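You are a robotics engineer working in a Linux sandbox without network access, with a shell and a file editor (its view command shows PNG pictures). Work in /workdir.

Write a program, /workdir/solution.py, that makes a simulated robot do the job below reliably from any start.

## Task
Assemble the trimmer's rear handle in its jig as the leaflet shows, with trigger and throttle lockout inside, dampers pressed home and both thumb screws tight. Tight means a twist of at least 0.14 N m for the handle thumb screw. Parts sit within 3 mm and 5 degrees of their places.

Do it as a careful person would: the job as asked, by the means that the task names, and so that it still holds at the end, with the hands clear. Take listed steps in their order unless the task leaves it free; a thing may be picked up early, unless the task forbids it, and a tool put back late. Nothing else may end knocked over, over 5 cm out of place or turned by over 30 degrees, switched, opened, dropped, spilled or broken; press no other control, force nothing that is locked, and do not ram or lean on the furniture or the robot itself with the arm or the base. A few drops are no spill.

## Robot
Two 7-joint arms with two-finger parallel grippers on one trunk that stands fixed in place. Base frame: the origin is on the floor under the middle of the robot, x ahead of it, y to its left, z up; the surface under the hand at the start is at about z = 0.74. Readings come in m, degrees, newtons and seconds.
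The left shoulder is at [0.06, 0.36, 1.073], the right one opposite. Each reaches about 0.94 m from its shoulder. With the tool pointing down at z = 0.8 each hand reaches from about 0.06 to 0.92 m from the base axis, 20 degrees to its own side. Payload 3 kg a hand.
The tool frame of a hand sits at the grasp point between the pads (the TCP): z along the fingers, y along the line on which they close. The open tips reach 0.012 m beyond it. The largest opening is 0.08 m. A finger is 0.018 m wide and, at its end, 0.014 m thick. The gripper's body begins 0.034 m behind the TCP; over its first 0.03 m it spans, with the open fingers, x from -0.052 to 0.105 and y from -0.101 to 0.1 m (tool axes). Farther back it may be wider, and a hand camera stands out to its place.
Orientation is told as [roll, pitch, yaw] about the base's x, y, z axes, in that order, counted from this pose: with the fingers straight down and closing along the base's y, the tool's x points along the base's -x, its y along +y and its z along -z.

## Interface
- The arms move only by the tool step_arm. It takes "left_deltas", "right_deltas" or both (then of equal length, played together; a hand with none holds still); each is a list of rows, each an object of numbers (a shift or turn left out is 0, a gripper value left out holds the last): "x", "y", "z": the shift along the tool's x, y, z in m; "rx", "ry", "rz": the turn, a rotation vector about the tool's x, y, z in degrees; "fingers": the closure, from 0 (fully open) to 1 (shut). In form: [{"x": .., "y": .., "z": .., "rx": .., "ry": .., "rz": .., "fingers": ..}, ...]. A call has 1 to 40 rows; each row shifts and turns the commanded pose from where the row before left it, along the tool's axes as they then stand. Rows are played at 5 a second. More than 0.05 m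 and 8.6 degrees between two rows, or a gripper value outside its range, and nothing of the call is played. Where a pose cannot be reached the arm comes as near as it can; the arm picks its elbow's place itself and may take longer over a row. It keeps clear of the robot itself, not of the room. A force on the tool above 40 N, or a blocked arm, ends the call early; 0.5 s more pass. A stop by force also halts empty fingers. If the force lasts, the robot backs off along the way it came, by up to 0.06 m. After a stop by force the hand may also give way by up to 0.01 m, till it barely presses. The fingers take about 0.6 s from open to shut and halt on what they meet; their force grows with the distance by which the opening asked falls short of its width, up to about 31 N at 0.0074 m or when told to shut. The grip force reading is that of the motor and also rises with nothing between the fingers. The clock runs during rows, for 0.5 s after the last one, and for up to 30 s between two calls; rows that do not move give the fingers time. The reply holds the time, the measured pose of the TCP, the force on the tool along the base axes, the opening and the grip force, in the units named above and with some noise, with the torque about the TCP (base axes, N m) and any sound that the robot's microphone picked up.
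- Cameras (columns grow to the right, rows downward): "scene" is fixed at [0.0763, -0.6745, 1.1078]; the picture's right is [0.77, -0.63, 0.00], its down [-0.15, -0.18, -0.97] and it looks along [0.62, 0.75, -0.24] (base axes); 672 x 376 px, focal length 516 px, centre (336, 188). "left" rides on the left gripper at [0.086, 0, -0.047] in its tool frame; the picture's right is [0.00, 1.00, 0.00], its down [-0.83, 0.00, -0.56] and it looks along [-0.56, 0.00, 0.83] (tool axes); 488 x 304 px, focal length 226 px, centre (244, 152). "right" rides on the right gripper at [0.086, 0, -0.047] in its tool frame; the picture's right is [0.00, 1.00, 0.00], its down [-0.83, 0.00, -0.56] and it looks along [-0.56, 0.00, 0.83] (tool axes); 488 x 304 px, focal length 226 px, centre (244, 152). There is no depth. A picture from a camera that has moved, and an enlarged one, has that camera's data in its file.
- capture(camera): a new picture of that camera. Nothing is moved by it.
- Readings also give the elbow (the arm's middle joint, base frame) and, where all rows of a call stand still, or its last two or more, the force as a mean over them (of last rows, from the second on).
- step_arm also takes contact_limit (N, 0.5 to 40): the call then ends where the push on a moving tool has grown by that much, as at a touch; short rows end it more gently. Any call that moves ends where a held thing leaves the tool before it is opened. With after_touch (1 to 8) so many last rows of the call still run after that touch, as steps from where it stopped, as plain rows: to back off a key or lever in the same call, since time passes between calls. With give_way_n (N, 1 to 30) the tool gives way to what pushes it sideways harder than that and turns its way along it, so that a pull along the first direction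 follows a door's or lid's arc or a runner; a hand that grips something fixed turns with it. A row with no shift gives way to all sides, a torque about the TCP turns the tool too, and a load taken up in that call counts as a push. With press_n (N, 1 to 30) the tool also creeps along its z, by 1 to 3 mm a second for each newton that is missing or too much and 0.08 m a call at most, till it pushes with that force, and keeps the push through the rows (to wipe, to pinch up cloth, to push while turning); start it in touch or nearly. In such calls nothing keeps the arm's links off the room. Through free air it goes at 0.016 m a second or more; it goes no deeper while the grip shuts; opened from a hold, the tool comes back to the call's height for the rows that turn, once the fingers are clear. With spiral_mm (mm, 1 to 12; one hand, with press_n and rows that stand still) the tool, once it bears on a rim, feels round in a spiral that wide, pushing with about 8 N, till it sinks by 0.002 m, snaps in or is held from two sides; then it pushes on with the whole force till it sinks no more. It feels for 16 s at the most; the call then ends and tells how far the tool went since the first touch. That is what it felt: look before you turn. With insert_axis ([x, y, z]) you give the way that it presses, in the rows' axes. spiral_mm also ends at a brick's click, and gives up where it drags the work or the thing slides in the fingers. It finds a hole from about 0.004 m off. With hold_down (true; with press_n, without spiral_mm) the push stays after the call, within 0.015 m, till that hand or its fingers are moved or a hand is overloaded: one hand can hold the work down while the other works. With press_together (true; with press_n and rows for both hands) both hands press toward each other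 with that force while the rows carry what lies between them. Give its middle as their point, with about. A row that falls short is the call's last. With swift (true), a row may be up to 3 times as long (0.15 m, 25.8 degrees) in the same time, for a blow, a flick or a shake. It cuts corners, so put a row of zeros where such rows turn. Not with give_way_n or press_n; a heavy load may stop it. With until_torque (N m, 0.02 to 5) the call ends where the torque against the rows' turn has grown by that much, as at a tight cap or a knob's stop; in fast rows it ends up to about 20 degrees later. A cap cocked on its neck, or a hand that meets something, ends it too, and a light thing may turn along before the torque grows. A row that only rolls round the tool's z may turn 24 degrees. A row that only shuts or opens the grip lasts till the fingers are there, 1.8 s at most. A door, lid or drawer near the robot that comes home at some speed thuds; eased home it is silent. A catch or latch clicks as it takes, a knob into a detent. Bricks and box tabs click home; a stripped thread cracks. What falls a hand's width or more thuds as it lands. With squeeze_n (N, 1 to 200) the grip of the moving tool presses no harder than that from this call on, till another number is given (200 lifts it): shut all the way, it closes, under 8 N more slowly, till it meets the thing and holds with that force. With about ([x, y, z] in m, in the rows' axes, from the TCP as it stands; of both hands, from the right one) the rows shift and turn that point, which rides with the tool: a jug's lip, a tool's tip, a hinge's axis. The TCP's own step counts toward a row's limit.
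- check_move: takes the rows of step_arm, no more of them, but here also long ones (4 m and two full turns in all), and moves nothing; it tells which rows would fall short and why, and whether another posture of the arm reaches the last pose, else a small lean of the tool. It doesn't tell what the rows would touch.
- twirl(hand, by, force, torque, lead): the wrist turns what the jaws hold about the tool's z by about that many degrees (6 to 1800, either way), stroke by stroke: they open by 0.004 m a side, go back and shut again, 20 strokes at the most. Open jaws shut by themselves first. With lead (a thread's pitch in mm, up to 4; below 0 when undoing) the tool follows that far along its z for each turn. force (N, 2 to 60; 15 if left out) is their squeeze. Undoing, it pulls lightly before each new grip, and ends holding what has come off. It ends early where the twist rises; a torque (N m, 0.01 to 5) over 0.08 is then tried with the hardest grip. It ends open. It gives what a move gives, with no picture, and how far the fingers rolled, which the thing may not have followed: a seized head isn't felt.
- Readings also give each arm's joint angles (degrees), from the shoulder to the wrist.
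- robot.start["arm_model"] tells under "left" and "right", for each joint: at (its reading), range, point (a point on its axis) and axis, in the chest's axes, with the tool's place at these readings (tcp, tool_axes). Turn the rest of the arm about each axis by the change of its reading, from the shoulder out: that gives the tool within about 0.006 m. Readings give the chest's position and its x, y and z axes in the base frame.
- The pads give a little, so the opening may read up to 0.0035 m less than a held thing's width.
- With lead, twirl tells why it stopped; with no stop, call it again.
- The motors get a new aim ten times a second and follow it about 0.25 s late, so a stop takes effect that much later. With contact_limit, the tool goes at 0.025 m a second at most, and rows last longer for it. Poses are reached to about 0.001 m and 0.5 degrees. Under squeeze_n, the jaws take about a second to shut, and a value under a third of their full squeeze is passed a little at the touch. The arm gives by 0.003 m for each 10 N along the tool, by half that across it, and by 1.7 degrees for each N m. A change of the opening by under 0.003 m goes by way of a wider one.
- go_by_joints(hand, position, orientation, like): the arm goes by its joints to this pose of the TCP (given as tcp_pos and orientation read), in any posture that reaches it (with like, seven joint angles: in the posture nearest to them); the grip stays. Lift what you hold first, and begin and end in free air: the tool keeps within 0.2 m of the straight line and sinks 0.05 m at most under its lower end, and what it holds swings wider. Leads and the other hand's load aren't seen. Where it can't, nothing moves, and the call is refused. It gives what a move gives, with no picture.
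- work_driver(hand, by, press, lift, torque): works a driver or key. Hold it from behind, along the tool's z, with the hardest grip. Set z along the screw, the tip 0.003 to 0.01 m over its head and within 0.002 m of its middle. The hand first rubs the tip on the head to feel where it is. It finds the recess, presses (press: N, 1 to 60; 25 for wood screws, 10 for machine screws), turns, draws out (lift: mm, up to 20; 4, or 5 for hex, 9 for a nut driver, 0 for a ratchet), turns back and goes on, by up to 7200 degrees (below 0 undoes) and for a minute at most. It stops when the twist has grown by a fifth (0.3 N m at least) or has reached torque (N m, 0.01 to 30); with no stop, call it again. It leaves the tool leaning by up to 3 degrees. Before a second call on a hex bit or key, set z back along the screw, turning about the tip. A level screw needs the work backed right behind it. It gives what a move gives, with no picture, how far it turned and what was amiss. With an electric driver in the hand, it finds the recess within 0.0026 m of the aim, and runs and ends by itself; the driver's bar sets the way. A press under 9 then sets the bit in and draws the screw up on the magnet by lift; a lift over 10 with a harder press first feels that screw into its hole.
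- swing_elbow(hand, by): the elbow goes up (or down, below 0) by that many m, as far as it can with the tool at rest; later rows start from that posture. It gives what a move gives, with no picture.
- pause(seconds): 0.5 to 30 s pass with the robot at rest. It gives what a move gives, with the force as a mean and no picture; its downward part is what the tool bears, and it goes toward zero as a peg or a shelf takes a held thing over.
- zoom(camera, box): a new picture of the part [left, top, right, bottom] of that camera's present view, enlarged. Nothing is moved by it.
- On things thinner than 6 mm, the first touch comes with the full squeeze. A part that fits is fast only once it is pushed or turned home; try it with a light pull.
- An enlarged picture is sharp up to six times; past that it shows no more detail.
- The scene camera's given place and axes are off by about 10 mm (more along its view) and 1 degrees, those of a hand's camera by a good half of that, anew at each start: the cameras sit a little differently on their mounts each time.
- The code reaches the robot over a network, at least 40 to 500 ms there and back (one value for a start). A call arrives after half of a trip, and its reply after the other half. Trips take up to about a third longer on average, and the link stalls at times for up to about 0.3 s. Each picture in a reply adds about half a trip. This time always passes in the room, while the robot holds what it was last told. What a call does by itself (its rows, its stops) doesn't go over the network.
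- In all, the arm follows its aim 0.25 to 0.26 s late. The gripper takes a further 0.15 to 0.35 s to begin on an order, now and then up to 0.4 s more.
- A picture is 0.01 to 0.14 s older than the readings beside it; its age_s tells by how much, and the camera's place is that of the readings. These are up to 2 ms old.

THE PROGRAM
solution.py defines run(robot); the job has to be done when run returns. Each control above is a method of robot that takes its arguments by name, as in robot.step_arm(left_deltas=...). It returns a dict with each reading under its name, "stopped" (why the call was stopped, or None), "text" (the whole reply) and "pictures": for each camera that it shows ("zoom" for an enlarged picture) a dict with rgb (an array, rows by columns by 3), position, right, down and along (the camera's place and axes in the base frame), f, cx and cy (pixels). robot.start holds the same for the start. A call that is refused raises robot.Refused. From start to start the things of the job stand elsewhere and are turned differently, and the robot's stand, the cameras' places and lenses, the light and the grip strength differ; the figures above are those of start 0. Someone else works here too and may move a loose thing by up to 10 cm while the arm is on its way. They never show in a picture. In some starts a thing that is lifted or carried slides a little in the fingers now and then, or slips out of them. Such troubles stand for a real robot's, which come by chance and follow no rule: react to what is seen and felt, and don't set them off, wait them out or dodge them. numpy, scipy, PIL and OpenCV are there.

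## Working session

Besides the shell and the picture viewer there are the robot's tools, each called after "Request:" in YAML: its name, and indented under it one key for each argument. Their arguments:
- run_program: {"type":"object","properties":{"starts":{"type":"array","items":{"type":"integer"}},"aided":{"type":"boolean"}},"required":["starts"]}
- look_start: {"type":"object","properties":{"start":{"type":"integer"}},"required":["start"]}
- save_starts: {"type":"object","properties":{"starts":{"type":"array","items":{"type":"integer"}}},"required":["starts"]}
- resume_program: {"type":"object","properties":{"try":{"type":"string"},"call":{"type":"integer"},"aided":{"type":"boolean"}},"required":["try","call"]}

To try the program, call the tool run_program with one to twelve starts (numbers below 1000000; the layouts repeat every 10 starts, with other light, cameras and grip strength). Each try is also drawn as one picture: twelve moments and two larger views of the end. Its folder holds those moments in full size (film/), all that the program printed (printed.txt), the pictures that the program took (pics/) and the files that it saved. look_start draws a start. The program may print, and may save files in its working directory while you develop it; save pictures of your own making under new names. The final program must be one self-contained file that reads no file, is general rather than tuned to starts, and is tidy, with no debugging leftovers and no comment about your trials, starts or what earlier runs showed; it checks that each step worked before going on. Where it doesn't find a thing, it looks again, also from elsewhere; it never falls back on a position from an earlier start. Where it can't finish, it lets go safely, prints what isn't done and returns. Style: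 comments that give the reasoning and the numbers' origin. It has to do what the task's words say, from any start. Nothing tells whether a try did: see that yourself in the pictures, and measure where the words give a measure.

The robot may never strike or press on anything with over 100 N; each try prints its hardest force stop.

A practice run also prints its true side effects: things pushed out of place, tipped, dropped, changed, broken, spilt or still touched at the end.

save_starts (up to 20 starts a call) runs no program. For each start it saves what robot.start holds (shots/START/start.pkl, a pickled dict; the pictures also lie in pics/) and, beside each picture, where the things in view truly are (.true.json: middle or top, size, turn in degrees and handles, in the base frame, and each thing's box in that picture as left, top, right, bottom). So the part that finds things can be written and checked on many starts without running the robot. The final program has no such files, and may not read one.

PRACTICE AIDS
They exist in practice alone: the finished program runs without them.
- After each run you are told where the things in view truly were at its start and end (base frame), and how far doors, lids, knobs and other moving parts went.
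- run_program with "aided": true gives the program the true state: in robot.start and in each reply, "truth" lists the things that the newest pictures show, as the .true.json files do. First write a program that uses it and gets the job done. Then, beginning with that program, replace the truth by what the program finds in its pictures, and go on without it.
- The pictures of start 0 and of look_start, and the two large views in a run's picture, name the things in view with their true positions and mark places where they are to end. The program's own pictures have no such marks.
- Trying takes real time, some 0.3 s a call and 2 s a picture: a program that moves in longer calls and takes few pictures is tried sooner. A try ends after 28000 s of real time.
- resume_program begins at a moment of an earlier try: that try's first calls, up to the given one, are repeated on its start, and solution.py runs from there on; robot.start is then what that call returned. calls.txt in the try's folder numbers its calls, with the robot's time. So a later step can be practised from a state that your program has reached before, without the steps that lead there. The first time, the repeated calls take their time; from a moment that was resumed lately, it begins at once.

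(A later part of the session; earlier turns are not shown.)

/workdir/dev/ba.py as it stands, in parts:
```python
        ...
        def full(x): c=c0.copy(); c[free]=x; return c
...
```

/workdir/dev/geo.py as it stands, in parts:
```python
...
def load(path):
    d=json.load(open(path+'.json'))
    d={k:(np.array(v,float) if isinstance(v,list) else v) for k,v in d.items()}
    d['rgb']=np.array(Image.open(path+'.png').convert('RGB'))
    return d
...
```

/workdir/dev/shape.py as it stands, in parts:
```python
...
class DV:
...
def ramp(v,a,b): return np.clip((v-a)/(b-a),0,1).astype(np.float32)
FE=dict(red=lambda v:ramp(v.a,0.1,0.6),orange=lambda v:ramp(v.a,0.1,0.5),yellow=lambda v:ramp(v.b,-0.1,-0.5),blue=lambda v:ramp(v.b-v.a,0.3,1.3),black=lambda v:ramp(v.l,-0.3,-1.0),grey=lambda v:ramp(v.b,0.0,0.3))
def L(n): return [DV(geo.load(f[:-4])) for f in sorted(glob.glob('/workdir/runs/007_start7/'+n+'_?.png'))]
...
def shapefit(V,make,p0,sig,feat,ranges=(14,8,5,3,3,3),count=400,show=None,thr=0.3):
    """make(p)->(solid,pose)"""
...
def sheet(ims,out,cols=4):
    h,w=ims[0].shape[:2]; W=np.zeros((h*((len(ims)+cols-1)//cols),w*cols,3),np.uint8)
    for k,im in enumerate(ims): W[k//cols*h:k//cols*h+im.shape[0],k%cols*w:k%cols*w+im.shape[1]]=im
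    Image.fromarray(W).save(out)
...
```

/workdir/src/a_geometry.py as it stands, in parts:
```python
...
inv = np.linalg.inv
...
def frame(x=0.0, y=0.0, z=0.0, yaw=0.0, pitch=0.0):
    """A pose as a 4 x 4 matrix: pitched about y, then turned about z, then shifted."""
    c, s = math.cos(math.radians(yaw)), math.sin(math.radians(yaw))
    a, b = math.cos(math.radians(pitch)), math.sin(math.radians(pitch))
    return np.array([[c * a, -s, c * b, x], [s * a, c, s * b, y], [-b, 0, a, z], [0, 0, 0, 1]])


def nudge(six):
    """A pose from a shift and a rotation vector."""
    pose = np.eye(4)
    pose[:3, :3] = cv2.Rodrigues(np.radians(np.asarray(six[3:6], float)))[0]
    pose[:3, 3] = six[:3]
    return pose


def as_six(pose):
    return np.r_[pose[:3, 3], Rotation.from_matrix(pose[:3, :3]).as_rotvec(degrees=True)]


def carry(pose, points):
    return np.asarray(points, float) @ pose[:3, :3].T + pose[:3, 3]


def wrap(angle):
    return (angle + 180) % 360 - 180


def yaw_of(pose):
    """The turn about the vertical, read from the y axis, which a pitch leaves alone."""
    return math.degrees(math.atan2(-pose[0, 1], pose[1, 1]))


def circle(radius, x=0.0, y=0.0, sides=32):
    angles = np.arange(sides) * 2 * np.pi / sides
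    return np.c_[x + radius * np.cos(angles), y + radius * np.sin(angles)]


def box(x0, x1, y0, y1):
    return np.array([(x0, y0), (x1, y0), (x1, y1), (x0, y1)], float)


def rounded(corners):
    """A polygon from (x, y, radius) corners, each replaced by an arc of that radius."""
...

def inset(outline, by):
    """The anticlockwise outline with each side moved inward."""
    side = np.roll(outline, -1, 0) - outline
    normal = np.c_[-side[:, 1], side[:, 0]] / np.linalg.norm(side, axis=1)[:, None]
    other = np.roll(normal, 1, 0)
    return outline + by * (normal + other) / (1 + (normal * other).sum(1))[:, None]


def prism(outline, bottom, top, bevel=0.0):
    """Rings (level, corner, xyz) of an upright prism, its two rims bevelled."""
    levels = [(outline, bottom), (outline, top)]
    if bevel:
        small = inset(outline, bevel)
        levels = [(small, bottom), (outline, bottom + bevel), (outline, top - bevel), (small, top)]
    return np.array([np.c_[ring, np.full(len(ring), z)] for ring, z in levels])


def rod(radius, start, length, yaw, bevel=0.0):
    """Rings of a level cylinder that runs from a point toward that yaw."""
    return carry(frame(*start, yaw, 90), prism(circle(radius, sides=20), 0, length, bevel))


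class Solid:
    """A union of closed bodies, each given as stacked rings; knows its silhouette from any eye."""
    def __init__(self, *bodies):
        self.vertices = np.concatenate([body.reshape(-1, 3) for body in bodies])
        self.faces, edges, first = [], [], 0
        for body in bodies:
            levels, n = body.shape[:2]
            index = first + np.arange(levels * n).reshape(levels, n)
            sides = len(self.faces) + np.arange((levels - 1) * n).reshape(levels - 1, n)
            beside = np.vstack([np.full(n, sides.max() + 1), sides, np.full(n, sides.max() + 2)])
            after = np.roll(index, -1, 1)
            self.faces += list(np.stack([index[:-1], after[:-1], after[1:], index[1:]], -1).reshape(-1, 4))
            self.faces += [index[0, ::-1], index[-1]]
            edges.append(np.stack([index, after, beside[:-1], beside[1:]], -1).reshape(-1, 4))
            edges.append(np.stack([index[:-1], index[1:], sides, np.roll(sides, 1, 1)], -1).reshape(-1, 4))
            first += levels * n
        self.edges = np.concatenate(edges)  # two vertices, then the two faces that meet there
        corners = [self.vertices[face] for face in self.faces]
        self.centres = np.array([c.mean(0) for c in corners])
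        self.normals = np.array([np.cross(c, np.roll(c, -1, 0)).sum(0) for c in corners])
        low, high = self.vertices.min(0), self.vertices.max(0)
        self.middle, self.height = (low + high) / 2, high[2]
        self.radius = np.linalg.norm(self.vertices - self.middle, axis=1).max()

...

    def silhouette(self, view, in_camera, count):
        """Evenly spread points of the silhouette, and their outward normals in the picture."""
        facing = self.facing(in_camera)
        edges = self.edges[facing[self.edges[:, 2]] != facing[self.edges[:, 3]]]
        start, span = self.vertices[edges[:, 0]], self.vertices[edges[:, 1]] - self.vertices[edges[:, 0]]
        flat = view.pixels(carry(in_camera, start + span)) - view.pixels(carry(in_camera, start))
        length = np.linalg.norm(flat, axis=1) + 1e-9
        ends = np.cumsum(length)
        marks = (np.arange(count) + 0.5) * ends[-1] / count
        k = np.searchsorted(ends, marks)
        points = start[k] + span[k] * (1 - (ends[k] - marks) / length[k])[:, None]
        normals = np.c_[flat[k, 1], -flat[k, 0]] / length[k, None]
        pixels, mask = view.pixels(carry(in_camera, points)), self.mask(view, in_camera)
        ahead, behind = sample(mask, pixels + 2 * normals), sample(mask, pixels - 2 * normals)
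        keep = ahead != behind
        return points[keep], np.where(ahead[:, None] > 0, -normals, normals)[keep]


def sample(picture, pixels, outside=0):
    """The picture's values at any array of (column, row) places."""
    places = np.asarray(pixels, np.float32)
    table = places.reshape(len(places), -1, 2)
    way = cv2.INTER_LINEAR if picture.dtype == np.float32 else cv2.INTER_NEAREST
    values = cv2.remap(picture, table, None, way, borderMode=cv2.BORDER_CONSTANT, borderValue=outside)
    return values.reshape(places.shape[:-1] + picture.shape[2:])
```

View /workdir/pics/a.png

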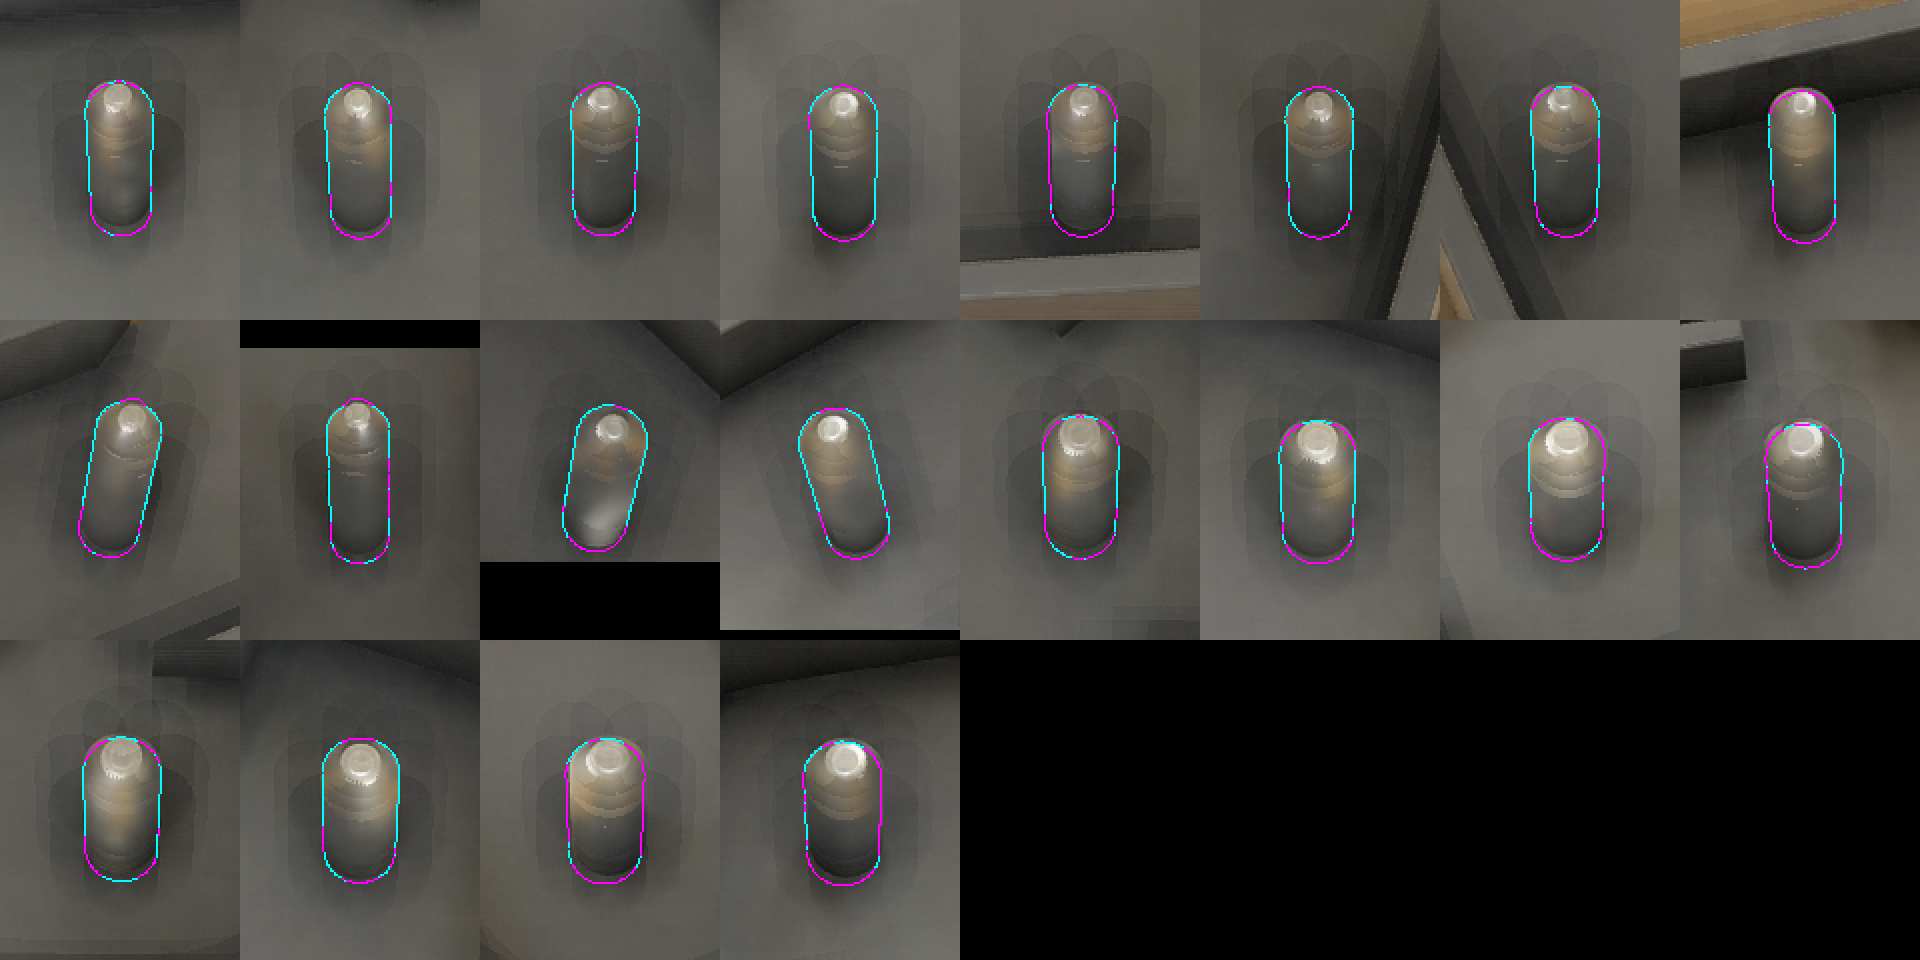

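View /workdir/pics/b.png

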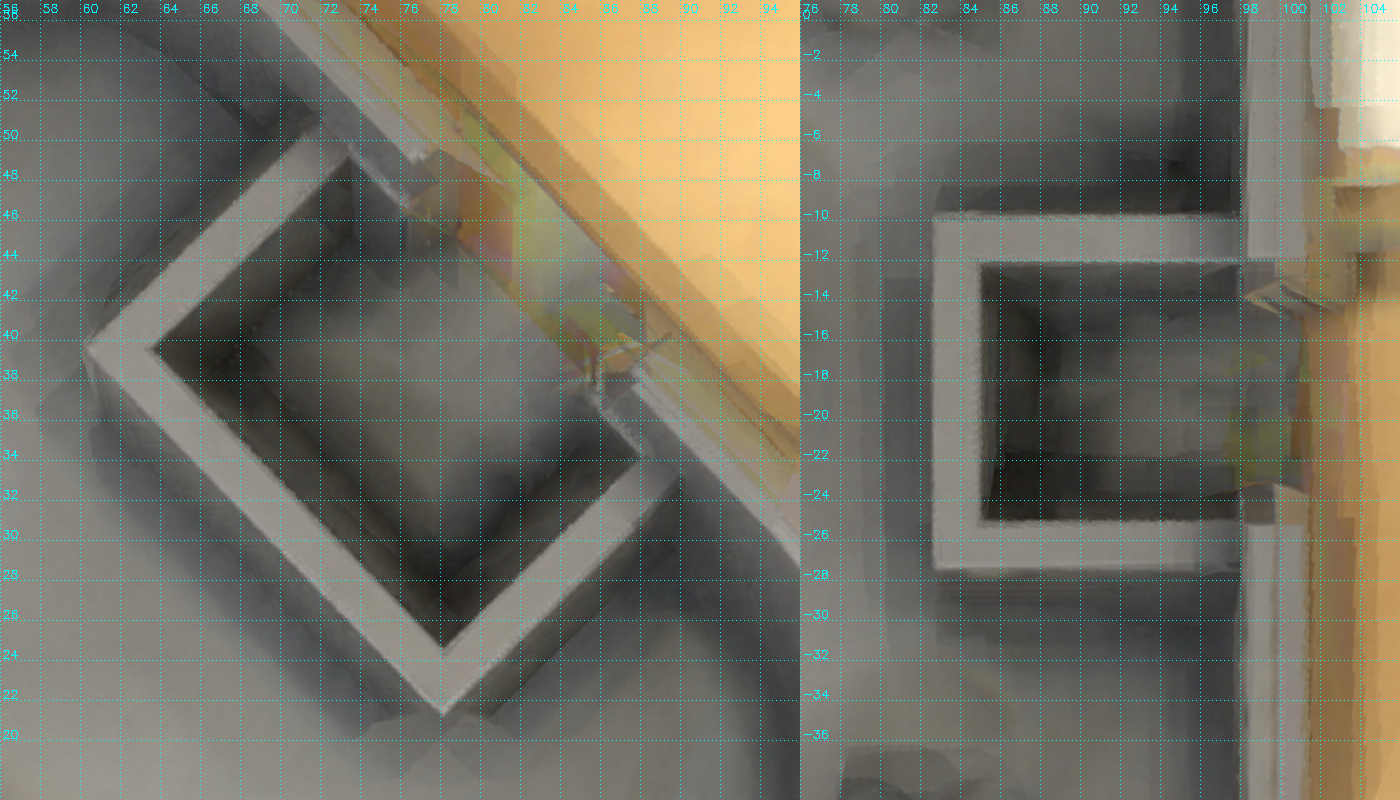

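```bash
cd /workdir/src; python3 - <<'E'
s=open('a_geometry.py').read()
old=s[s.index('def prism('):s.index('def rod(')]
new='''def prism(outline, bottom, top, bevel=0.0, window=None):
    """Rings (level, corner, xyz) of an upright prism with bevelled rims, and perhaps a window."""
    def ring(z, by):
        points = inset(outline, by)
        if window is not None:  # one polygon: round the outside, across, and back round the window
            inner = inset(window, -by)[::-1]
            points = np.vstack([points, points[:1], inner[-1:], inner])
        return np.c_[points, np.full(len(points), z)]

    if not bevel:
        return np.array([ring(bottom, 0), ring(top, 0)])
    return np.array([ring(bottom, bevel), ring(bottom + bevel, 0), ring(top - bevel, 0), ring(top, bevel)])


'''
open('a_geometry.py','w').write(s.replace(old,new))
E
cd ../dev; cat > s5.py <<'E'
from s2 import *
import shape
show=[]
J=frame(769.15,-202.25,753.5,-90)@frame(0.15,-0.23,0,-0.11)
V=[DV(d) for d in pickle.load(open('V7.pkl','rb'))]
o=[(101,-62),(101,26),(66,62),(-24,52),(-92,24),(-112,-14),(-109.5,-62)]
w=[(47.7,-38),(54,-9.5),(36,20),(-19,16),(-70,-6),(-85,-22),(-83,-38)]
orig=Solid.silhouette
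def sil(self,*a):
    p,n=orig(self,*a); u,v,z=p.T
    gap=((v>30)&(u>-55)&(u<22))|((u>18)&(u<44)&(v>5)&(v<25))|((u>76)&(u<92)&(v>34))|((u>95)&(v<-11)&(v>-27))
    k=(z>13.99)&~gap; return p[k],n[k]
Solid.silhouette=sil
def mk(p): return Solid(prism(rounded(np.c_[p[:14].reshape(7,2),[p[28]]*7]),0,14,0,rounded(np.c_[p[14:28].reshape(7,2),[p[29]]*7]))),J@frame(0,0,p[30])
p=shapefit(V,mk,np.r_[np.ravel(o),np.ravel(w),15,12,0],[1.5]*28+[3,3,1],FE['grey'],(8,5,3,3),1500,show)
sheet([show[0][100:800,100:1400],show[6][100:800,100:1400]],'/workdir/pics/a.png',1)
E
time python3 s5.py
```

```text
n 5443 med 0.27 p [100.94, -61.71, 100.91, 26.01, 66.01, 62.01, -25.1, 52.13, -92.19, 23.86, -112.21, -14.23, -109.14, -61.92, 47.85, -37.93, 53.96, -8.95, 36.05, 20.37, -19.25, 16.14, -70.34, -5.92, -83.89, -21.73, -82.84, -37.89, 16.02, 11.32, -0.28]
   sd [0.02, 0.01, 0.03, 0.06, 0.04, 0.02, 0.32, 0.1, 0.05, 0.06, 0.05, 0.12, 0.05, 0.01, 0.07, 0.02, 0.04, 0.12, 0.13, 0.06, 0.13, 0.04, 0.14, 0.08, 0.22, 0.29, 0.51, 0.02, 0.05, 0.13, 0.02]
real	0m8.878s
user	0m8.202s
sys	0m0.976s
```

```bash
cd /workdir/dev; cat > s6.py <<'E'
from s2 import *
V=L('spring'); show=[]
def mk(p): return Solid(prism(circle(p[4]),p[9],p[5],0.5),rod(0.7,(p[6],0,p[7]),p[8],90),rod(0.7,(p[6],0,p[10]),p[8],-90)),frame(p[0],p[1],p[2],p[3])
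p=shapefit(V,mk,[904,-336,741.5,-150,5.5,18,4.9,17.4,6.5,0.5,0.7],[4,4,.3,3,.5,1,.5,1,1,1,1],lambda v:ramp(v.b,0.02,0.25),(16,10,6,4,3,3),300,show)
o=[]
for v,s in zip(V,show):
    f=lambda x:np.repeat(np.clip(128+x[::-1,::-1]*255,0,255).astype(np.uint8)[...,None],3,2)
    for im in (s,f(v.b),f(v.a*2),f(v.l*0.5)): o.append(cv2.resize(np.ascontiguousarray(im[80:260,140:300]),None,fx=2,fy=2))
sheet(o,'/workdir/pics/a.png',4)
E
time python3 s6.py
```

```text
n 490 med 0.63 p [904.62, -335.47, 741.64, -148.67, 4.66, 17.11, 5.02, 17.42, 5.68, 1.88, 1.71]
   sd [0.04, 0.02, 0.26, 0.5, 0.02, 0.26, 0.06, 0.26, 0.07, 0.26, 0.26]
real	0m3.308s
user	0m3.301s
sys	0m0.176s
```

View /workdir/pics/a.png

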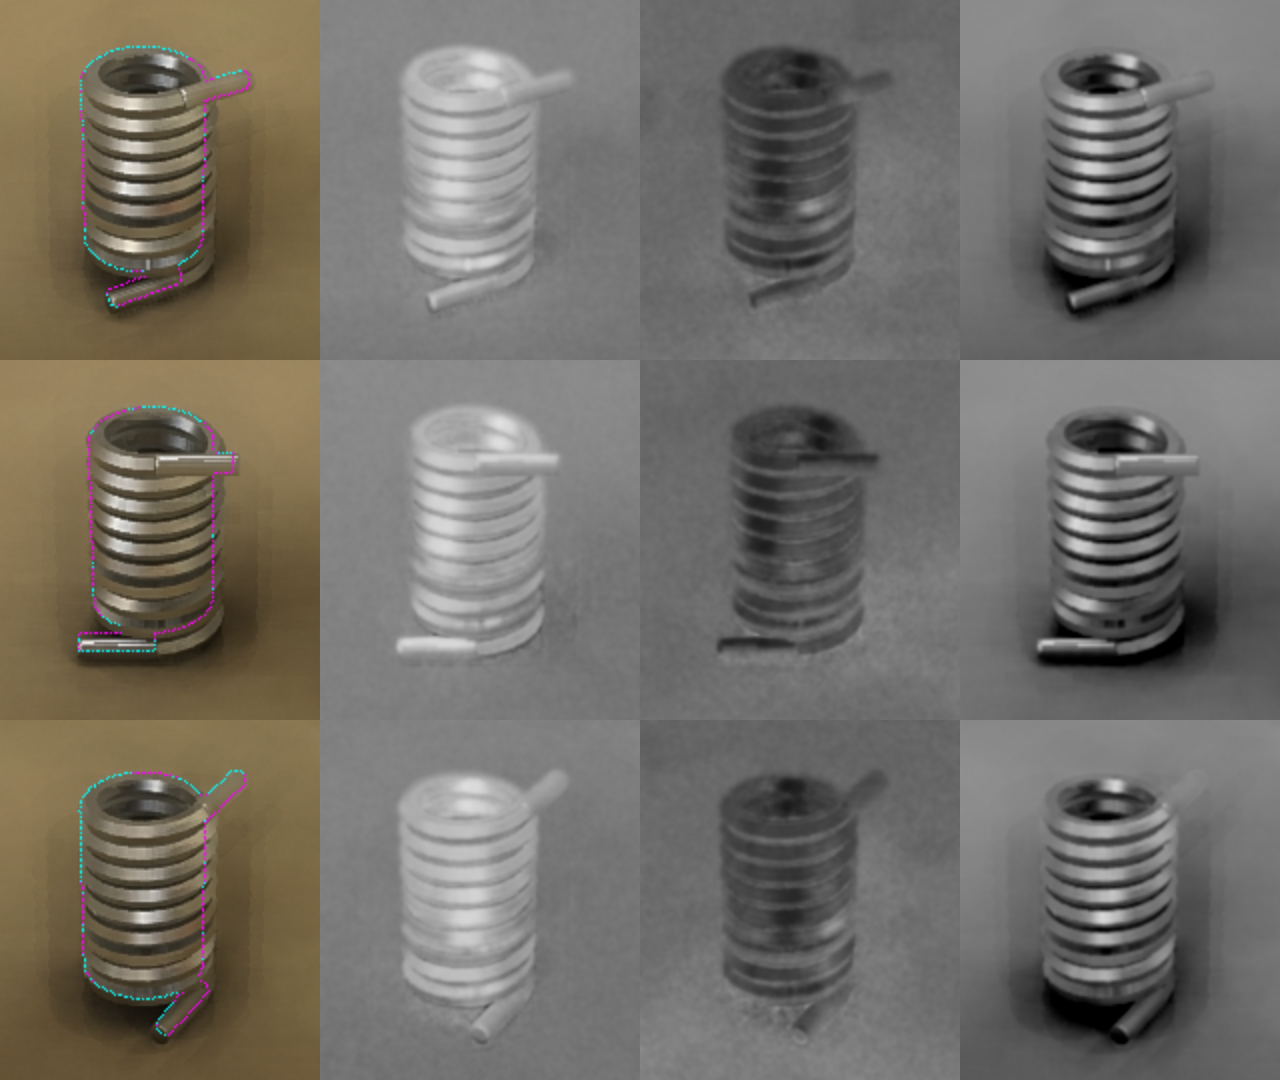

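```bash
cd /workdir/src; python3 - <<'E'
s=open('a_geometry.py').read()
s=s.replace('''def carry(pose, points):''','''def raised(pose, by):
    return frame(z=by) @ pose


def carry(pose, points):''')
s=s.replace('''def circle(radius''','''def lean_of(pose):
    """The angle between the pose's z axis and the vertical."""
    return math.degrees(math.acos(min(1.0, pose[2, 2])))


def circle(radius''')
s=s.replace('''def inset(outline, by):''','''def divided(outline, longest=20):
    """The outline with corners added, so that a side may leave the picture piece by piece."""
    pairs = zip(outline, np.roll(outline, -1, 0))
    return np.vstack([np.linspace(a, b, int(np.linalg.norm(b - a) // longest) + 1, False) for a, b in pairs])


def inset(outline, by):''')
s=s.replace('''        self.vertices = np.concatenate([body''','''        self.bodies = bodies
        self.vertices = np.concatenate([body''')
old=s[s.index('    def silhouette('):s.index('def sample(')]
new='''    def silhouette(self, view, in_camera, count):
        """Evenly spread points of the silhouette, and their outward normals in the picture."""
        facing, corners = self.facing(in_camera), view.pixels(carry(in_camera, self.vertices))
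        edges = self.edges[facing[self.edges[:, 2]] != facing[self.edges[:, 3]]]
        edges = edges[view.contains(corners)[edges[:, :2]].any(1)]
        if not len(edges):
            return np.zeros((0, 3)), np.zeros((0, 2))
        flat = corners[edges[:, 1]] - corners[edges[:, 0]]
        length = np.linalg.norm(flat, axis=1) + 1e-9
        ends = np.cumsum(length)
        marks = (np.arange(count) + 0.5) * ends[-1] / count
        k = np.searchsorted(ends, marks)
        share = ((ends[k] - marks) / length[k])[:, None]
        points = self.vertices[edges[k, 0]] * share + self.vertices[edges[k, 1]] * (1 - share)
        normals = np.c_[flat[k, 1], -flat[k, 0]] / length[k, None]
        pixels, mask = view.pixels(carry(in_camera, points)), self.mask(view, in_camera)
        ahead, behind = sample(mask, pixels + 2 * normals), sample(mask, pixels - 2 * normals)
        keep = (ahead != behind) & view.contains(pixels)
        return points[keep], np.where(ahead[:, None] > 0, -normals, normals)[keep]


'''
s=s.replace(old,new)
s=s.replace('''    places = np.asarray(pixels, np.float32)
''','''    places = np.asarray(pixels, np.float32)
    if not places.size:
        return np.zeros(places.shape[:-1], picture.dtype)
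''')
open('a_geometry.py','w').write(s)
E
cat > b_parts.py <<'E'


# ---------------------------------------------------------------- the handle and its parts
# All sizes were measured on the parts by triangulation with the hand cameras. The jig's frame has x
# along the handle toward its dampers, y toward the lockout, and z = 0 on the board. Each part's frame
# has its origin on its axis (or pivot) at its foot.

BOARD = 12.0  # the jig board's top over the table
FLOOR = 3.0  # the lower shell's floor, on which the inner parts stand
WALL = 14.0  # the height of either shell
OUTLINE = divided(rounded([(x, y, 16) for x, y in [
    (101, -62), (101, 26), (66, 62), (-25, 52), (-92, 24), (-112, -14), (-109, -62)]]))
WINDOW = divided(rounded([(x, y, 11.5) for x, y in [
    (48, -38), (54, -9), (36, 20), (-19, 16), (-70, -6), (-84, -22), (-83, -38)]]))
WALL_GAPS = [(-55, 22, 30, 70), (18, 44, 5, 25), (76, 92, 34, 55), (95, 105, -27, -11)]  # x and y ranges
INSERTS = [(65, -19), (-96, -34)]  # the brass nuts for the thumb screws; their tops are level with the wall
PINS = [(80, 4), (80, -43), (0, 29), (40, 38), (-56, 20), (20, -50), (-84.5, 4.5)]
PIN_TOP = 23.0
JIG = Solid(prism(box(-130, 125, -88, 88), -BOARD, 0), prism(OUTLINE, 0, WALL),
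            *[prism(circle(3, x, y, 8), 0, PIN_TOP) for x, y in PINS])


class Kind:
    """What is known of a sort of part.

    colour: its class in COLOURS.  entry: how far over its seat it first meets its pin or pocket.
    grips: (x, y, direction of closing, width, cost) of the places where the fingers may take it.
    tips: the fingertips' height over its foot, for setting it in and for moving it about the table.
    any_yaw: whether its turn doesn't matter.
    """

    def __init__(self, name, solid, colour, entry=0.0, grips=(), tips=(12.3, 4.0), any_yaw=False):
        self.name, self.solid, self.colour, self.entry = name, solid, colour, entry
        self.grips, self.tips, self.any_yaw = grips, tips, any_yaw


def all_round(width):
    return [(0, 0, direction, width, 0) for direction in range(0, 180, 15)]


def lever(corners):
    return Solid(prism(rounded(corners), 0, 19, 0.5), prism(circle(7.95), 0, 19, 0.5))


LOWER_SHELL = Kind("lower shell", Solid(prism(OUTLINE, 0, WALL, window=WINDOW)), "grey")
DAMPER = Kind("damper", Solid(prism(circle(9), 0, 19, 1.4)), "blue", 17, all_round(18), any_yaw=True)
GUIDE = Kind("cable guide", Solid(prism(box(-6, 6, -6, 6), 0, 18, 0.3), rod(3.3, (0, 0, 8.9), 18.1, 0, 0.7)),
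             "yellow", 11, [(0, 0, 90, 12, 0), (7.5, 0, 90, 12, 0.5)])
SWITCH = Kind("stop switch", Solid(prism(box(-9.9, 9.9, -6.5, 6.5), 0, 18, 0.3),
                                   prism(box(-4.8, 4.8, 5, 15.7), 2.6, 14.9, 0.8)),
              "red", 11, [(0, 0, 0, 20, 0)])
COIL = Solid(prism(circle(5.2), 0.8, 17.6, 0.5))
LEGS = [((4.8, 0, 17.3), 90), ((4.8, 0, 0.9), -90)]  # where each leg leaves the coil, and its direction
SPRING = Kind("return spring", Solid(*COIL.bodies, *[rod(0.7, start, 6, way) for start, way in LEGS]),
              "steel", 20, all_round(11))
TRIGGER = Kind("trigger", lever([(-4.4, 8, 2), (-19, 2.1, 2), (-19.2, -25.8, 0), (-32.1, -36.7, 2),
                                 (-30.1, -44.9, 2), (-10.1, -41.1, 2), (0.9, -28.2, 2), (7.9, -1, 0)]),
               "yellow", 20, [(-7.4, -12, -7, 23.5, 0)])
LOCKOUT = Kind("throttle lockout", lever([(-7, 3.7, 0), (7, -3, 0), (17, 13, 0), (52, 23, 0), (64.9, 21.9, 0),
                                          (66, 13, 2), (74, 13.1, 2), (75, 47, 2), (40, 43.1, 2), (8.1, 25.3, 2)]),
               "red", 20, [(6.2, 9.8, -33.5, 15.3, 0), (33, 28.5, -68, 21, 1)])
UPPER_SHELL = Kind("upper shell", Solid(prism(OUTLINE, 0, WALL, 1.2, WINDOW)), "grey", 10,
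                   [(x, -50, 90, 24, abs(x + 5) / 30) for x in (-60, -40, -20, 0, 25)]
                   + [(-97, -30, 3, 26.5, 3), (76, -23, -6, 50, 3), (-50, 22, 113, 36, 2)], (1.8, 1.8))
KNOB = 24.0  # the shank's length, under the 10 mm high knob
SCREW = Kind("thumb screw", Solid(prism(circle(10.9), KNOB + 0.3, KNOB + 9, 1.0)), "black", WALL, all_round(22),
             (KNOB - 4, KNOB - 4), any_yaw=True)

# The leaflet's steps 2 to 9 (step 1, the lower shell, is in the jig): each part and its seat.
# A screw's seat is where it stands on its nut before it is turned.
STEPS = [(DAMPER, frame(80, 4, FLOOR)), (DAMPER, frame(80, -43, FLOOR)),
         (GUIDE, frame(91.55, -18.9, FLOOR)), (SWITCH, frame(75.9, 36.6, FLOOR, -45.8)),
         (SPRING, frame(0, 29, FLOOR)), (TRIGGER, frame(40, 38, FLOOR)), (LOCKOUT, frame(-56, 20, FLOOR)),
         (UPPER_SHELL, frame(0, 0, WALL))] + [(SCREW, frame(x, y, WALL)) for x, y in INSERTS]
E
cat > c_vision.py <<'E'


# ---------------------------------------------------------------- seeing
# Colours are told by log(red / green) and log(blue / green), less those of the table in the same
# picture; that takes out exposure, shadow and the camera's colour cast. Each class is a score of
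# those two and of the log brightness, with the scores at which it begins and at which it is sure.

COLOURS = {
    "blue": (lambda a, b, light: b - a, 0.7, 1.3),
    "red": (lambda a, b, light: a, 0.22, 0.6),
    "yellow": (lambda a, b, light: -b - np.maximum(a, 0), 0.12, 0.5),
    "grey": (lambda a, b, light: np.minimum(b, 1.2 - b), 0.04, 0.3),
    "steel": (lambda a, b, light: np.minimum(b - a, 1.2 - b) / 1.5, 0.03, 0.2),
    "black": (lambda a, b, light: -light, 0.4, 1.1),
}


def chroma(rgb):
    logs = np.log(cv2.GaussianBlur(rgb.astype(np.float32), (0, 0), 0.7) + 4)
    return np.dstack([logs[..., 0] - logs[..., 1], logs[..., 2] - logs[..., 1], logs.mean(2)])


class Lens:
    """A pinhole: picture size, focal length and centre."""

    def __init__(self, shape, f, centre):
        self.shape, self.f, self.centre = shape, f, np.asarray(centre, float)

    def pixels(self, points):
        return self.centre + self.f * points[..., :2] / np.maximum(points[..., 2:], 1.0)

    def contains(self, pixels):
        return ((pixels >= 0) & (pixels <= np.array(self.shape[::-1]) - 1)).all(-1)


class View(Lens):
    """A hand camera's picture (one, or four tiles of one) and the pose it was taken from."""

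    def __init__(self, arm, tiles):
        first = tiles[0]
        self.tiles = [chroma(tile["rgb"]) for tile in tiles]
        super().__init__(self.joined(self.tiles).shape[:2], first["f"], (first["cx"] - 0.5, first["cy"] - 0.5))
        self.arm, self.opening, self.told = arm, arm.opening, np.eye(4)
        axes = np.array([first["right"], first["down"], first["along"]], float).T
        self.told[:3, :3] = Rotation.from_matrix(axes).as_matrix()
        self.told[:3, 3] = 1000 * np.asarray(first["position"])
        self.tool_told = arm.told
        self.relative = self.hidden = None

    @staticmethod
    def joined(tiles):
        return tiles[0] if len(tiles) == 1 else np.vstack([np.hstack(tiles[:2]), np.hstack(tiles[2:])])

    @property
    def camera(self):
        return self.arm.base @ self.told @ self.arm.mount

    @property
    def tool(self):
        return self.arm.base @ self.tool_told

    def project(self, points):
        return self.pixels(carry(inv(self.camera), points))

    def on_level(self, pixel, z):
        camera = self.camera
        ray = camera[:3, :3] @ np.r_[(np.asarray(pixel) - self.centre) / self.f, 1]
        return camera[:3, 3] + ray * (z - camera[2, 3]) / min(ray[2], -0.05)

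    def colours(self):
        """Both chromas and the brightness against the table's; each tile has its own exposure."""
        if self.relative is None:
            tiles = []
            for tile in self.tiles:
                few = tile[::4, ::4].reshape(-1, 3)
                table = few[np.abs(few[:, :2] - self.arm.table_colour).max(1) < 0.13]
                plenty = len(table) > 0.15 * len(few)
                level = np.median(table, 0) if plenty else np.r_[self.arm.table_colour, np.percentile(few[:, 2], 75)]
                tiles.append(tile - level.astype(np.float32))
            self.relative = self.joined(tiles)
        return cv2.split(self.relative)

    def fingers(self):
        """Where the fingers are in the picture, with a margin that is wide until the camera is calibrated."""
        margin = 0.8 if self.arm.calibrated else 12
        if self.hidden is None or self.hidden[0] != margin:
            bodies = [prism(box(-9.5 - margin, 9.5 + margin, *sorted([side * (self.opening / 2 - margin), side * (
                self.opening / 2 + thick + margin)])), -30, end + margin)
                for side in (-1, 1) for thick, end in ((15.5, 12), (22, -7))]
            self.hidden = margin, Solid(*bodies).mask(self, inv(self.camera) @ self.tool) > 0
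        return self.hidden[1]

    def likeness(self, colour):
        """From 0 to 1, how much each pixel is of that colour; NaN behind the fingers."""
        score, low, high = COLOURS[colour]
        picture = np.clip((score(*self.colours()) - low) / (high - low), 0, 1).astype(np.float32)
        picture[self.fingers()] = np.nan
        return picture


def find_edges(likeness, pixels, normals, reach):
    """Along each normal, the offset of the steepest fall in likeness, and its height (NaN if hidden)."""
    offsets = np.arange(-reach - 2, reach + 3.0)
    profile = sample(likeness, pixels[:, None] + offsets[:, None] * normals[:, None], np.nan)
    fall = (profile[:, :-4] + profile[:, 1:-3] - profile[:, 3:-1] - profile[:, 4:]) / 2
    hidden = np.isnan(fall[:, reach])
    fall = np.nan_to_num(fall)
    k = np.clip(np.argmax(fall * (1 - 0.4 * (offsets[2:-2] / reach) ** 2), 1), 1, 2 * reach - 1)
    before, peak, after = (fall[np.arange(len(k)), k + j] for j in (-1, 0, 1))
    fine = np.clip(0.5 * (before - after) / np.minimum(before - 2 * peak + after, -1e-6), -1, 1)
    return k - reach + fine, np.where(hidden, np.nan, peak)


def fit(kind, views, in_cameras, spread, reach, trusted=None):
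    """Moves the part's silhouette onto the edges of its colour.

    in_cameras(x) gives the part's pose in each view's camera; x starts at zero and is expected within
    spread. reach is the first search range in mm. Returns x and the share of the silhouette that
    then lies on an edge.
    """
    pictures = [view.likeness(kind.colour) for view in views]
    spread = np.asarray(spread, float)
    x, steps = np.zeros(len(spread)), 0.01 * np.eye(len(spread))
    for halvings in (0, 0.5, 1, 2, 3, 4, 9, 9):
        poses, shifted = in_cameras(x), [in_cameras(x + step) for step in steps]
        slopes, misses, ranges, looked = [], [], [], 0
        for k, (view, pose) in enumerate(zip(views, poses)):
            points, normals = kind.solid.silhouette(view, pose, int(200 + 6 * kind.solid.radius))
            if trusted:
                points, normals = points[trusted(points)], normals[trusted(points)]
            if not len(points):
                continue
            pixels, seen = view.pixels(carry(pose, points)), carry(pose, points)
            span = int(np.clip(reach / 2 ** halvings * view.f / np.median(seen[:, 2]), 3, 60))
            offset, height = find_edges(pictures[k], pixels, normals, span)
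            looked += np.isfinite(height).sum()
            good = height > 0.25
            moved = np.stack([view.pixels(carry(other[k], points)) - pixels for other in shifted], 1) / 0.01
            # The last unknown is how much the colour's edge lies outside the true one, in pixels.
            slopes.append(np.c_[(moved * normals[:, None]).sum(2), np.ones(len(points))][good])
            misses.append(offset[good])
            ranges.append(np.full(good.sum(), span))
        if sum(map(len, misses)) < 20:
            return x, 0.0
        slopes, misses, ranges = np.vstack(slopes), np.concatenate(misses), np.concatenate(ranges)
        prior, change = np.r_[1 / spread ** 2, 1 / 0.5 ** 2], np.zeros(len(x) + 1)
        for _ in range(5):
            # Neighbouring points err together, so some twenty of them count as one.
            weights = 0.05 / (0.2 * ranges) ** 2 / (1 + ((misses - slopes @ change) / (0.45 * ranges)) ** 2) ** 2
            weights *= (ranges / 3) ** 1.5
            weighted = slopes.T * weights
            change = np.linalg.solve(weighted @ slopes + np.diag(prior), weighted @ misses - prior * np.r_[x, 0])
        x = x + change[:-1]
    return x, (np.abs(misses - slopes @ change) < 1.8).sum() / looked


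def match(kind, view, likeness, pixel, size, rests):
    """The best of the part's resting poses near a blob: (likeness inside less around it, pose)."""
    scale = view.f / (inv(view.camera) @ np.r_[view.on_level(pixel, rests[0][2, 3]), 1])[2]
    shrink = min(1.0, 28 / (kind.solid.radius * scale))
    half = int(1.45 * kind.solid.radius * scale * shrink) + 5
    roam = int(max(0.25 * half, 0.5 * size * shrink - 0.5 * half))
    warp = np.array([[shrink, 0, half + roam - shrink * pixel[0]], [0, shrink, half + roam - shrink * pixel[1]]])
    patch = cv2.warpAffine(likeness, warp, (2 * (half + roam) + 1,) * 2, borderValue=np.nan)
    patch = np.nan_to_num(patch, nan=0.3)
    lens = Lens((2 * half + 1,) * 2, view.f * shrink, (view.centre - pixel) * shrink + half)

    def placed(rest, at):
        middle = carry(rest, kind.solid.middle)
        return frame(*(view.on_level(at, middle[2]) - middle)) @ rest

    best = -1.0, None
    for rest in rests:
        inside = kind.solid.mask(lens, inv(view.camera) @ placed(rest, pixel))
        around = cv2.dilate(inside, np.ones((3, 3)), iterations=3) - inside
        if inside.any() and around.any():
            scores = cv2.matchTemplate(patch, (inside / inside.sum() - around / around.sum()).astype(np.float32),
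                                       cv2.TM_CCORR)
            _, score, _, at = cv2.minMaxLoc(scores)
            if score > best[0]:
                best = score, placed(rest, pixel + (np.array(at) - roam) / shrink)
    return best


def detect(kind, view, level):
    """Every place in a wide view where the part may stand on that level, as (score, pose)."""
    likeness = view.likeness(kind.colour)
    blobs = cv2.morphologyEx((likeness > 0.5).astype(np.uint8), cv2.MORPH_CLOSE, np.ones((3, 3)))
    _, _, stats, centres = cv2.connectedComponentsWithStats(blobs)
    yaws = [0] if kind.any_yaw or kind is SPRING else range(0, 360, 10)
    rests = [frame(z=level, yaw=yaw) for yaw in yaws]
    found = []
    for (_, _, width, height, area), pixel in zip(stats[1:], centres[1:]):
        point = view.on_level(pixel, level)
        disc = np.pi * (kind.solid.radius * view.f / (inv(view.camera) @ np.r_[point, 1])[2]) ** 2
        if 0.12 * disc < area < 2.5 * disc:
            score, pose = match(kind, view, likeness, pixel, max(width, height), rests)
            if score > 0.4:
                found.append((score, pose))
    return found


def refine(kind, views, pose, reach=6.0, spread=(5, 5, 1, 0.01, 0.01, 10)):
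    """The part's pose fitted to the views, and the share of its silhouette that fits."""
    centre = frame(*carry(pose, kind.solid.middle))
    cameras = [inv(view.camera) @ centre for view in views]
    rest = inv(centre) @ pose
    x, share = fit(kind, views, lambda x: [camera @ nudge(x) @ rest for camera in cameras], spread, reach)
    return centre @ nudge(x) @ rest, share
E
cat > d_arm.py <<'E'


# ---------------------------------------------------------------- moving

FINGERS_DOWN = np.diag([-1.0, 1.0, -1.0, 1.0])
CAMERA = np.array([86.0, 0.0, -47.0])  # the hand camera in the tool frame; it looks 34 degrees toward the fingers
SIGHT = np.array([-0.56, 0.0, 0.83])
TABLE = 740.0
CRUISE = TABLE + 100  # the TCP's least height on the way: what it holds then clears the bench's tallest things


class Trouble(Exception):
    """A step did not go as planned; the job decides whether to try it again."""


def hand(x, y, z, yaw=0.0, pitch=0.0):
    """A tool pose. A positive pitch raises the camera's side and points the fingers that way."""
    return frame(x, y, z, yaw, pitch) @ FINGERS_DOWN


def pitch_of(tool):
    return math.degrees(math.atan2(tool[2, 0], -tool[2, 2]))


class Link:
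    """The robot and its latest reply."""

    def __init__(self, robot):
        self.robot, self.reply = robot, robot.start

    def call(self, control, **arguments):
        try:
            reply = getattr(self.robot, control)(**arguments)
        except self.robot.Refused as refusal:
            raise Trouble(f"{control} was refused: {refusal}") from refusal
        self.reply = {**self.reply, **reply}
        return reply


class Arm:
    def __init__(self, link, side):
        self.link, self.side = link, side
        self.sign = 1 if side == "left" else -1
        self.shoulder = np.array([60.0, 360.0 * self.sign, 1073.0])
        self.mount = np.eye(4)  # the true camera in the frame of the told one
        self.base = np.eye(4)  # from this arm's readings to the frame that both arms share
        self.calibrated, self.table_colour = False, None

    def read(self, name):
        return self.link.reply[f"{self.side}_{name}"]

    @property
    def told(self):
        pose = frame(*(1000 * np.array(self.read("tcp_pos"))))
        pose[:3, :3] = Rotation.from_euler("xyz", self.read("orientation"), degrees=True).as_matrix()
        return pose @ FINGERS_DOWN

    @property
    def pose(self):
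        return self.base @ self.told

    @property
    def opening(self):
        return 1000 * self.read("opening")

    def stretch(self, tools):
        """The wrist's distance from the shoulder, 719 mm at the most by the arm's model: the wrist lies
        207 mm behind the TCP and 88 mm off the tool's axis."""
        axis = tools[..., :3, 2]
        flange = tools[..., :3, 3] - 207 * axis - self.shoulder
        along = (flange * axis).sum(-1)
        return np.hypot(np.linalg.norm(flange - along[..., None] * axis, axis=-1) - 88, along)

    def twist(self, tools):
        """The last joint's turn from the middle of its range, which ends 164 degrees either way."""
        bearing = np.arctan2(tools[..., 1, 3] - self.shoulder[1], tools[..., 0, 3] - self.shoulder[0])
        return wrap(np.degrees(np.arctan2(-tools[..., 0, 1], tools[..., 1, 1]) - bearing) + 45 * self.sign)

    def reaches(self, tools):
        return (self.stretch(tools) < 713) & (np.abs(self.twist(tools)) < 152)

    def rows(self, poses, step=45.0):
        """Rows that lead in straight lines from the present pose through these."""
        rows, now = [], self.pose
        for pose in poses:
            change = as_six(inv(now) @ pose)
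            count = int(max(np.linalg.norm(change[:3]) / step, np.linalg.norm(change[3:]) / 8)) + 1
            for k in range(count):
                shift = nudge(change * k / count)[:3, :3].T @ change[:3] / count / 1000
                rows.append(dict(zip(("x", "y", "z", "rx", "ry", "rz"), map(float, [*shift, *change[3:] / count]))))
            now = pose
        return rows

    def play(self, rows, **options):
        """Plays the rows; returns why they stopped early, or None."""
        for first in range(0, len(rows), 40):
            reply = self.link.call("step_arm", **{f"{self.side}_deltas": rows[first:first + 40]}, **options)
            if reply["stopped"]:
                return reply["stopped"]
        return None

    def miss(self, pose):
        """How far the tool is from the pose: the shift along the base's axes, and the angle."""
        return pose[:3, 3] - self.pose[:3, 3], np.linalg.norm(as_six(inv(self.pose) @ pose)[3:])

    def move(self, *poses, opening=None, step=45.0):
        """Moves through free air."""
        for _ in range(3):
            rows = self.rows(poses, step) + [{"z": 0.0}]
            if opening is not None:
                rows[0]["fingers"] = 1 - opening / 80
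            stopped = self.play(rows)
            if stopped:
                raise Trouble(f"the {self.side} arm {stopped}")
            shift, angle = self.miss(poses[-1])
            if np.linalg.norm(shift) < 2.5 and angle < 1.5:
                return
            if np.linalg.norm(shift) > 25 or angle > 15:
                break
            poses = poses[-1:]
        raise Trouble(f"the {self.side} arm fell {np.linalg.norm(shift):.0f} mm and {angle:.0f} degrees short")

    def align(self, pose, within, point=(0, 0, 0), tries=12):
        """Brings a point of the tool over its place. The joints stick and slip by about a millimetre,
        but the readings are ten times finer, so part of the miss is made up until it is small."""
        for _ in range(tries):
            shift, angle = self.miss(pose)
            if np.linalg.norm((carry(pose, point) - carry(self.pose, point))[:2]) < within \
                    and abs(shift[2]) < 1 and angle < 0.7:
                return
            self.play(self.rows([self.pose @ nudge(0.6 * as_six(inv(self.pose) @ pose))]))

    def route(self, goal, load=None):
        """Poses up, across and down to the goal. The turn goes the way the last joint allows, and the
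        way is drawn in where it would leave the reach or swing the load (points in the tool's frame)
        out toward the leaflet."""
        start = self.pose
        height = max(start[2, 3], goal[2, 3], CRUISE)
        bearings = [math.degrees(math.atan2(*(pose[:2, 3] - self.shoulder[:2])[::-1])) for pose in (start, goal)]
        turn = self.twist(goal) - self.twist(start) + bearings[1] - bearings[0]
        lean = pitch_of(goal) - pitch_of(start)
        distance = np.linalg.norm(goal[:2, 3] - start[:2, 3])
        if distance < 15 and abs(turn) < 10 and abs(lean) < 5:
            return [goal]
        poses = [raised(start, min(CRUISE, height) - start[2, 3])] if start[2, 3] < CRUISE - 5 else []
        low, high = max(start[2, 3], CRUISE), max(goal[2, 3], CRUISE)
        count = int(max(distance / 42, math.hypot(turn, lean) / 7.5)) + 1
        for share in np.arange(1, count + 1) / count:
            x, y = start[:2, 3] + share * (goal[:2, 3] - start[:2, 3])
            pose = hand(x, y, low + share * (high - low), yaw_of(start) + share * turn, pitch_of(start) + share * lean)
            if load is not None:
                limit = max(carry(start, load)[:, 0].max(), carry(goal, load)[:, 0].max())
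                pose[0, 3] -= max(0.0, carry(pose, load)[:, 0].max() - max(limit, 930))
            while self.stretch(pose) > 714:
                pose[:2, 3] += 0.005 * (self.shoulder[:2] - pose[:2, 3])
            poses.append(pose)
        return poses + [goal]

    def travel(self, goal, load=None, opening=None):
        self.move(*self.route(goal, load), opening=opening)

    def park(self):
        """Out of the other arm's way and out of the light."""
        goal = hand(430, 470 * self.sign, 940, yaw_of(self.pose))
        goal = hand(*goal[:3, 3], yaw_of(goal) + np.clip(self.twist(goal), -120, 120) - self.twist(goal))
        if np.linalg.norm(self.miss(goal)[0]) > 20:
            self.travel(goal)

    def set_opening(self, opening, **options):
        self.play([{"fingers": float(np.clip(1 - opening / 80, 0, 1))}], **options)

    def zoom(self, left, top, width, height):
        reply = self.link.call("zoom", camera=self.side, box=[int(left), int(top), int(left + width), int(top + height)])
        return reply["pictures"]["zoom"]

    def look_wide(self):
        return View(self, [self.zoom(left, top, 244, 152) for top in (0, 152) for left in (0, 244)])

    def look(self, points, margin=6.0):
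        """A picture enlarged as far as these points, with a margin in mm, still fit into it."""
        told = self.link.robot.start["pictures"][self.side]
        camera = self.pose @ frame(*CAMERA) @ nudge([0, 0, 0, 0, -34, 0]) @ frame(yaw=90) @ self.mount
        seen = carry(inv(camera), points)
        pixels = Lens((304, 488), told["f"], (244, 152)).pixels(seen).clip(0, (488, 304))
        low, high = pixels.min(0), pixels.max(0)
        need = (high - low + 2 * margin * told["f"] / np.median(seen[:, 2])) / (61, 38)
        size = np.clip(np.ceil(need.max()), 2, 8) * np.array([61, 38])
        return View(self, [self.zoom(*np.round((low + high - size) / 2).clip(0, (488, 304) - size), *size)])


def eye_on(point, yaw, pitch, distance):
    """The tool pose whose camera looks straight at the point from that distance."""
    turned = hand(0, 0, 0, yaw, pitch)
    return frame(*(point - carry(turned, CAMERA + distance * SIGHT))) @ turned
E
python3 - <<'E'
import pickle,numpy as np
s=pickle.load(open('/workdir/shots/3/start.pkl','rb'))
exec(open('/workdir/src/a_geometry.py').read()+open('/workdir/src/b_parts.py').read()+open('/workdir/src/c_vision.py').read()+open('/workdir/src/d_arm.py').read())
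class R: start=s
a=Arm(Link(R),'left'); v=View(a,[s['pictures']['left']])
print((inv(a.told)@v.told).round(3)); print((frame(*CAMERA) @ nudge([0, 0, 0, 0, -34, 0]) @ frame(yaw=90)).round(3)); print(s['pictures']['left'].keys())
E
```

```text
[[  0.     -0.827  -0.563  86.   ]
 [  1.      0.      0.      0.   ]
 [ -0.     -0.563   0.827 -47.3  ]
 [  0.      0.      0.      1.   ]]
[[  0.     -0.829  -0.559  86.   ]
 [  1.      0.      0.      0.   ]
 [  0.     -0.559   0.829 -47.   ]
 [  0.      0.      0.      1.   ]]
dict_keys(['position', 'right', 'down', 'along', 'f', 'cx', 'cy', 'age_s', 'rgb'])
```

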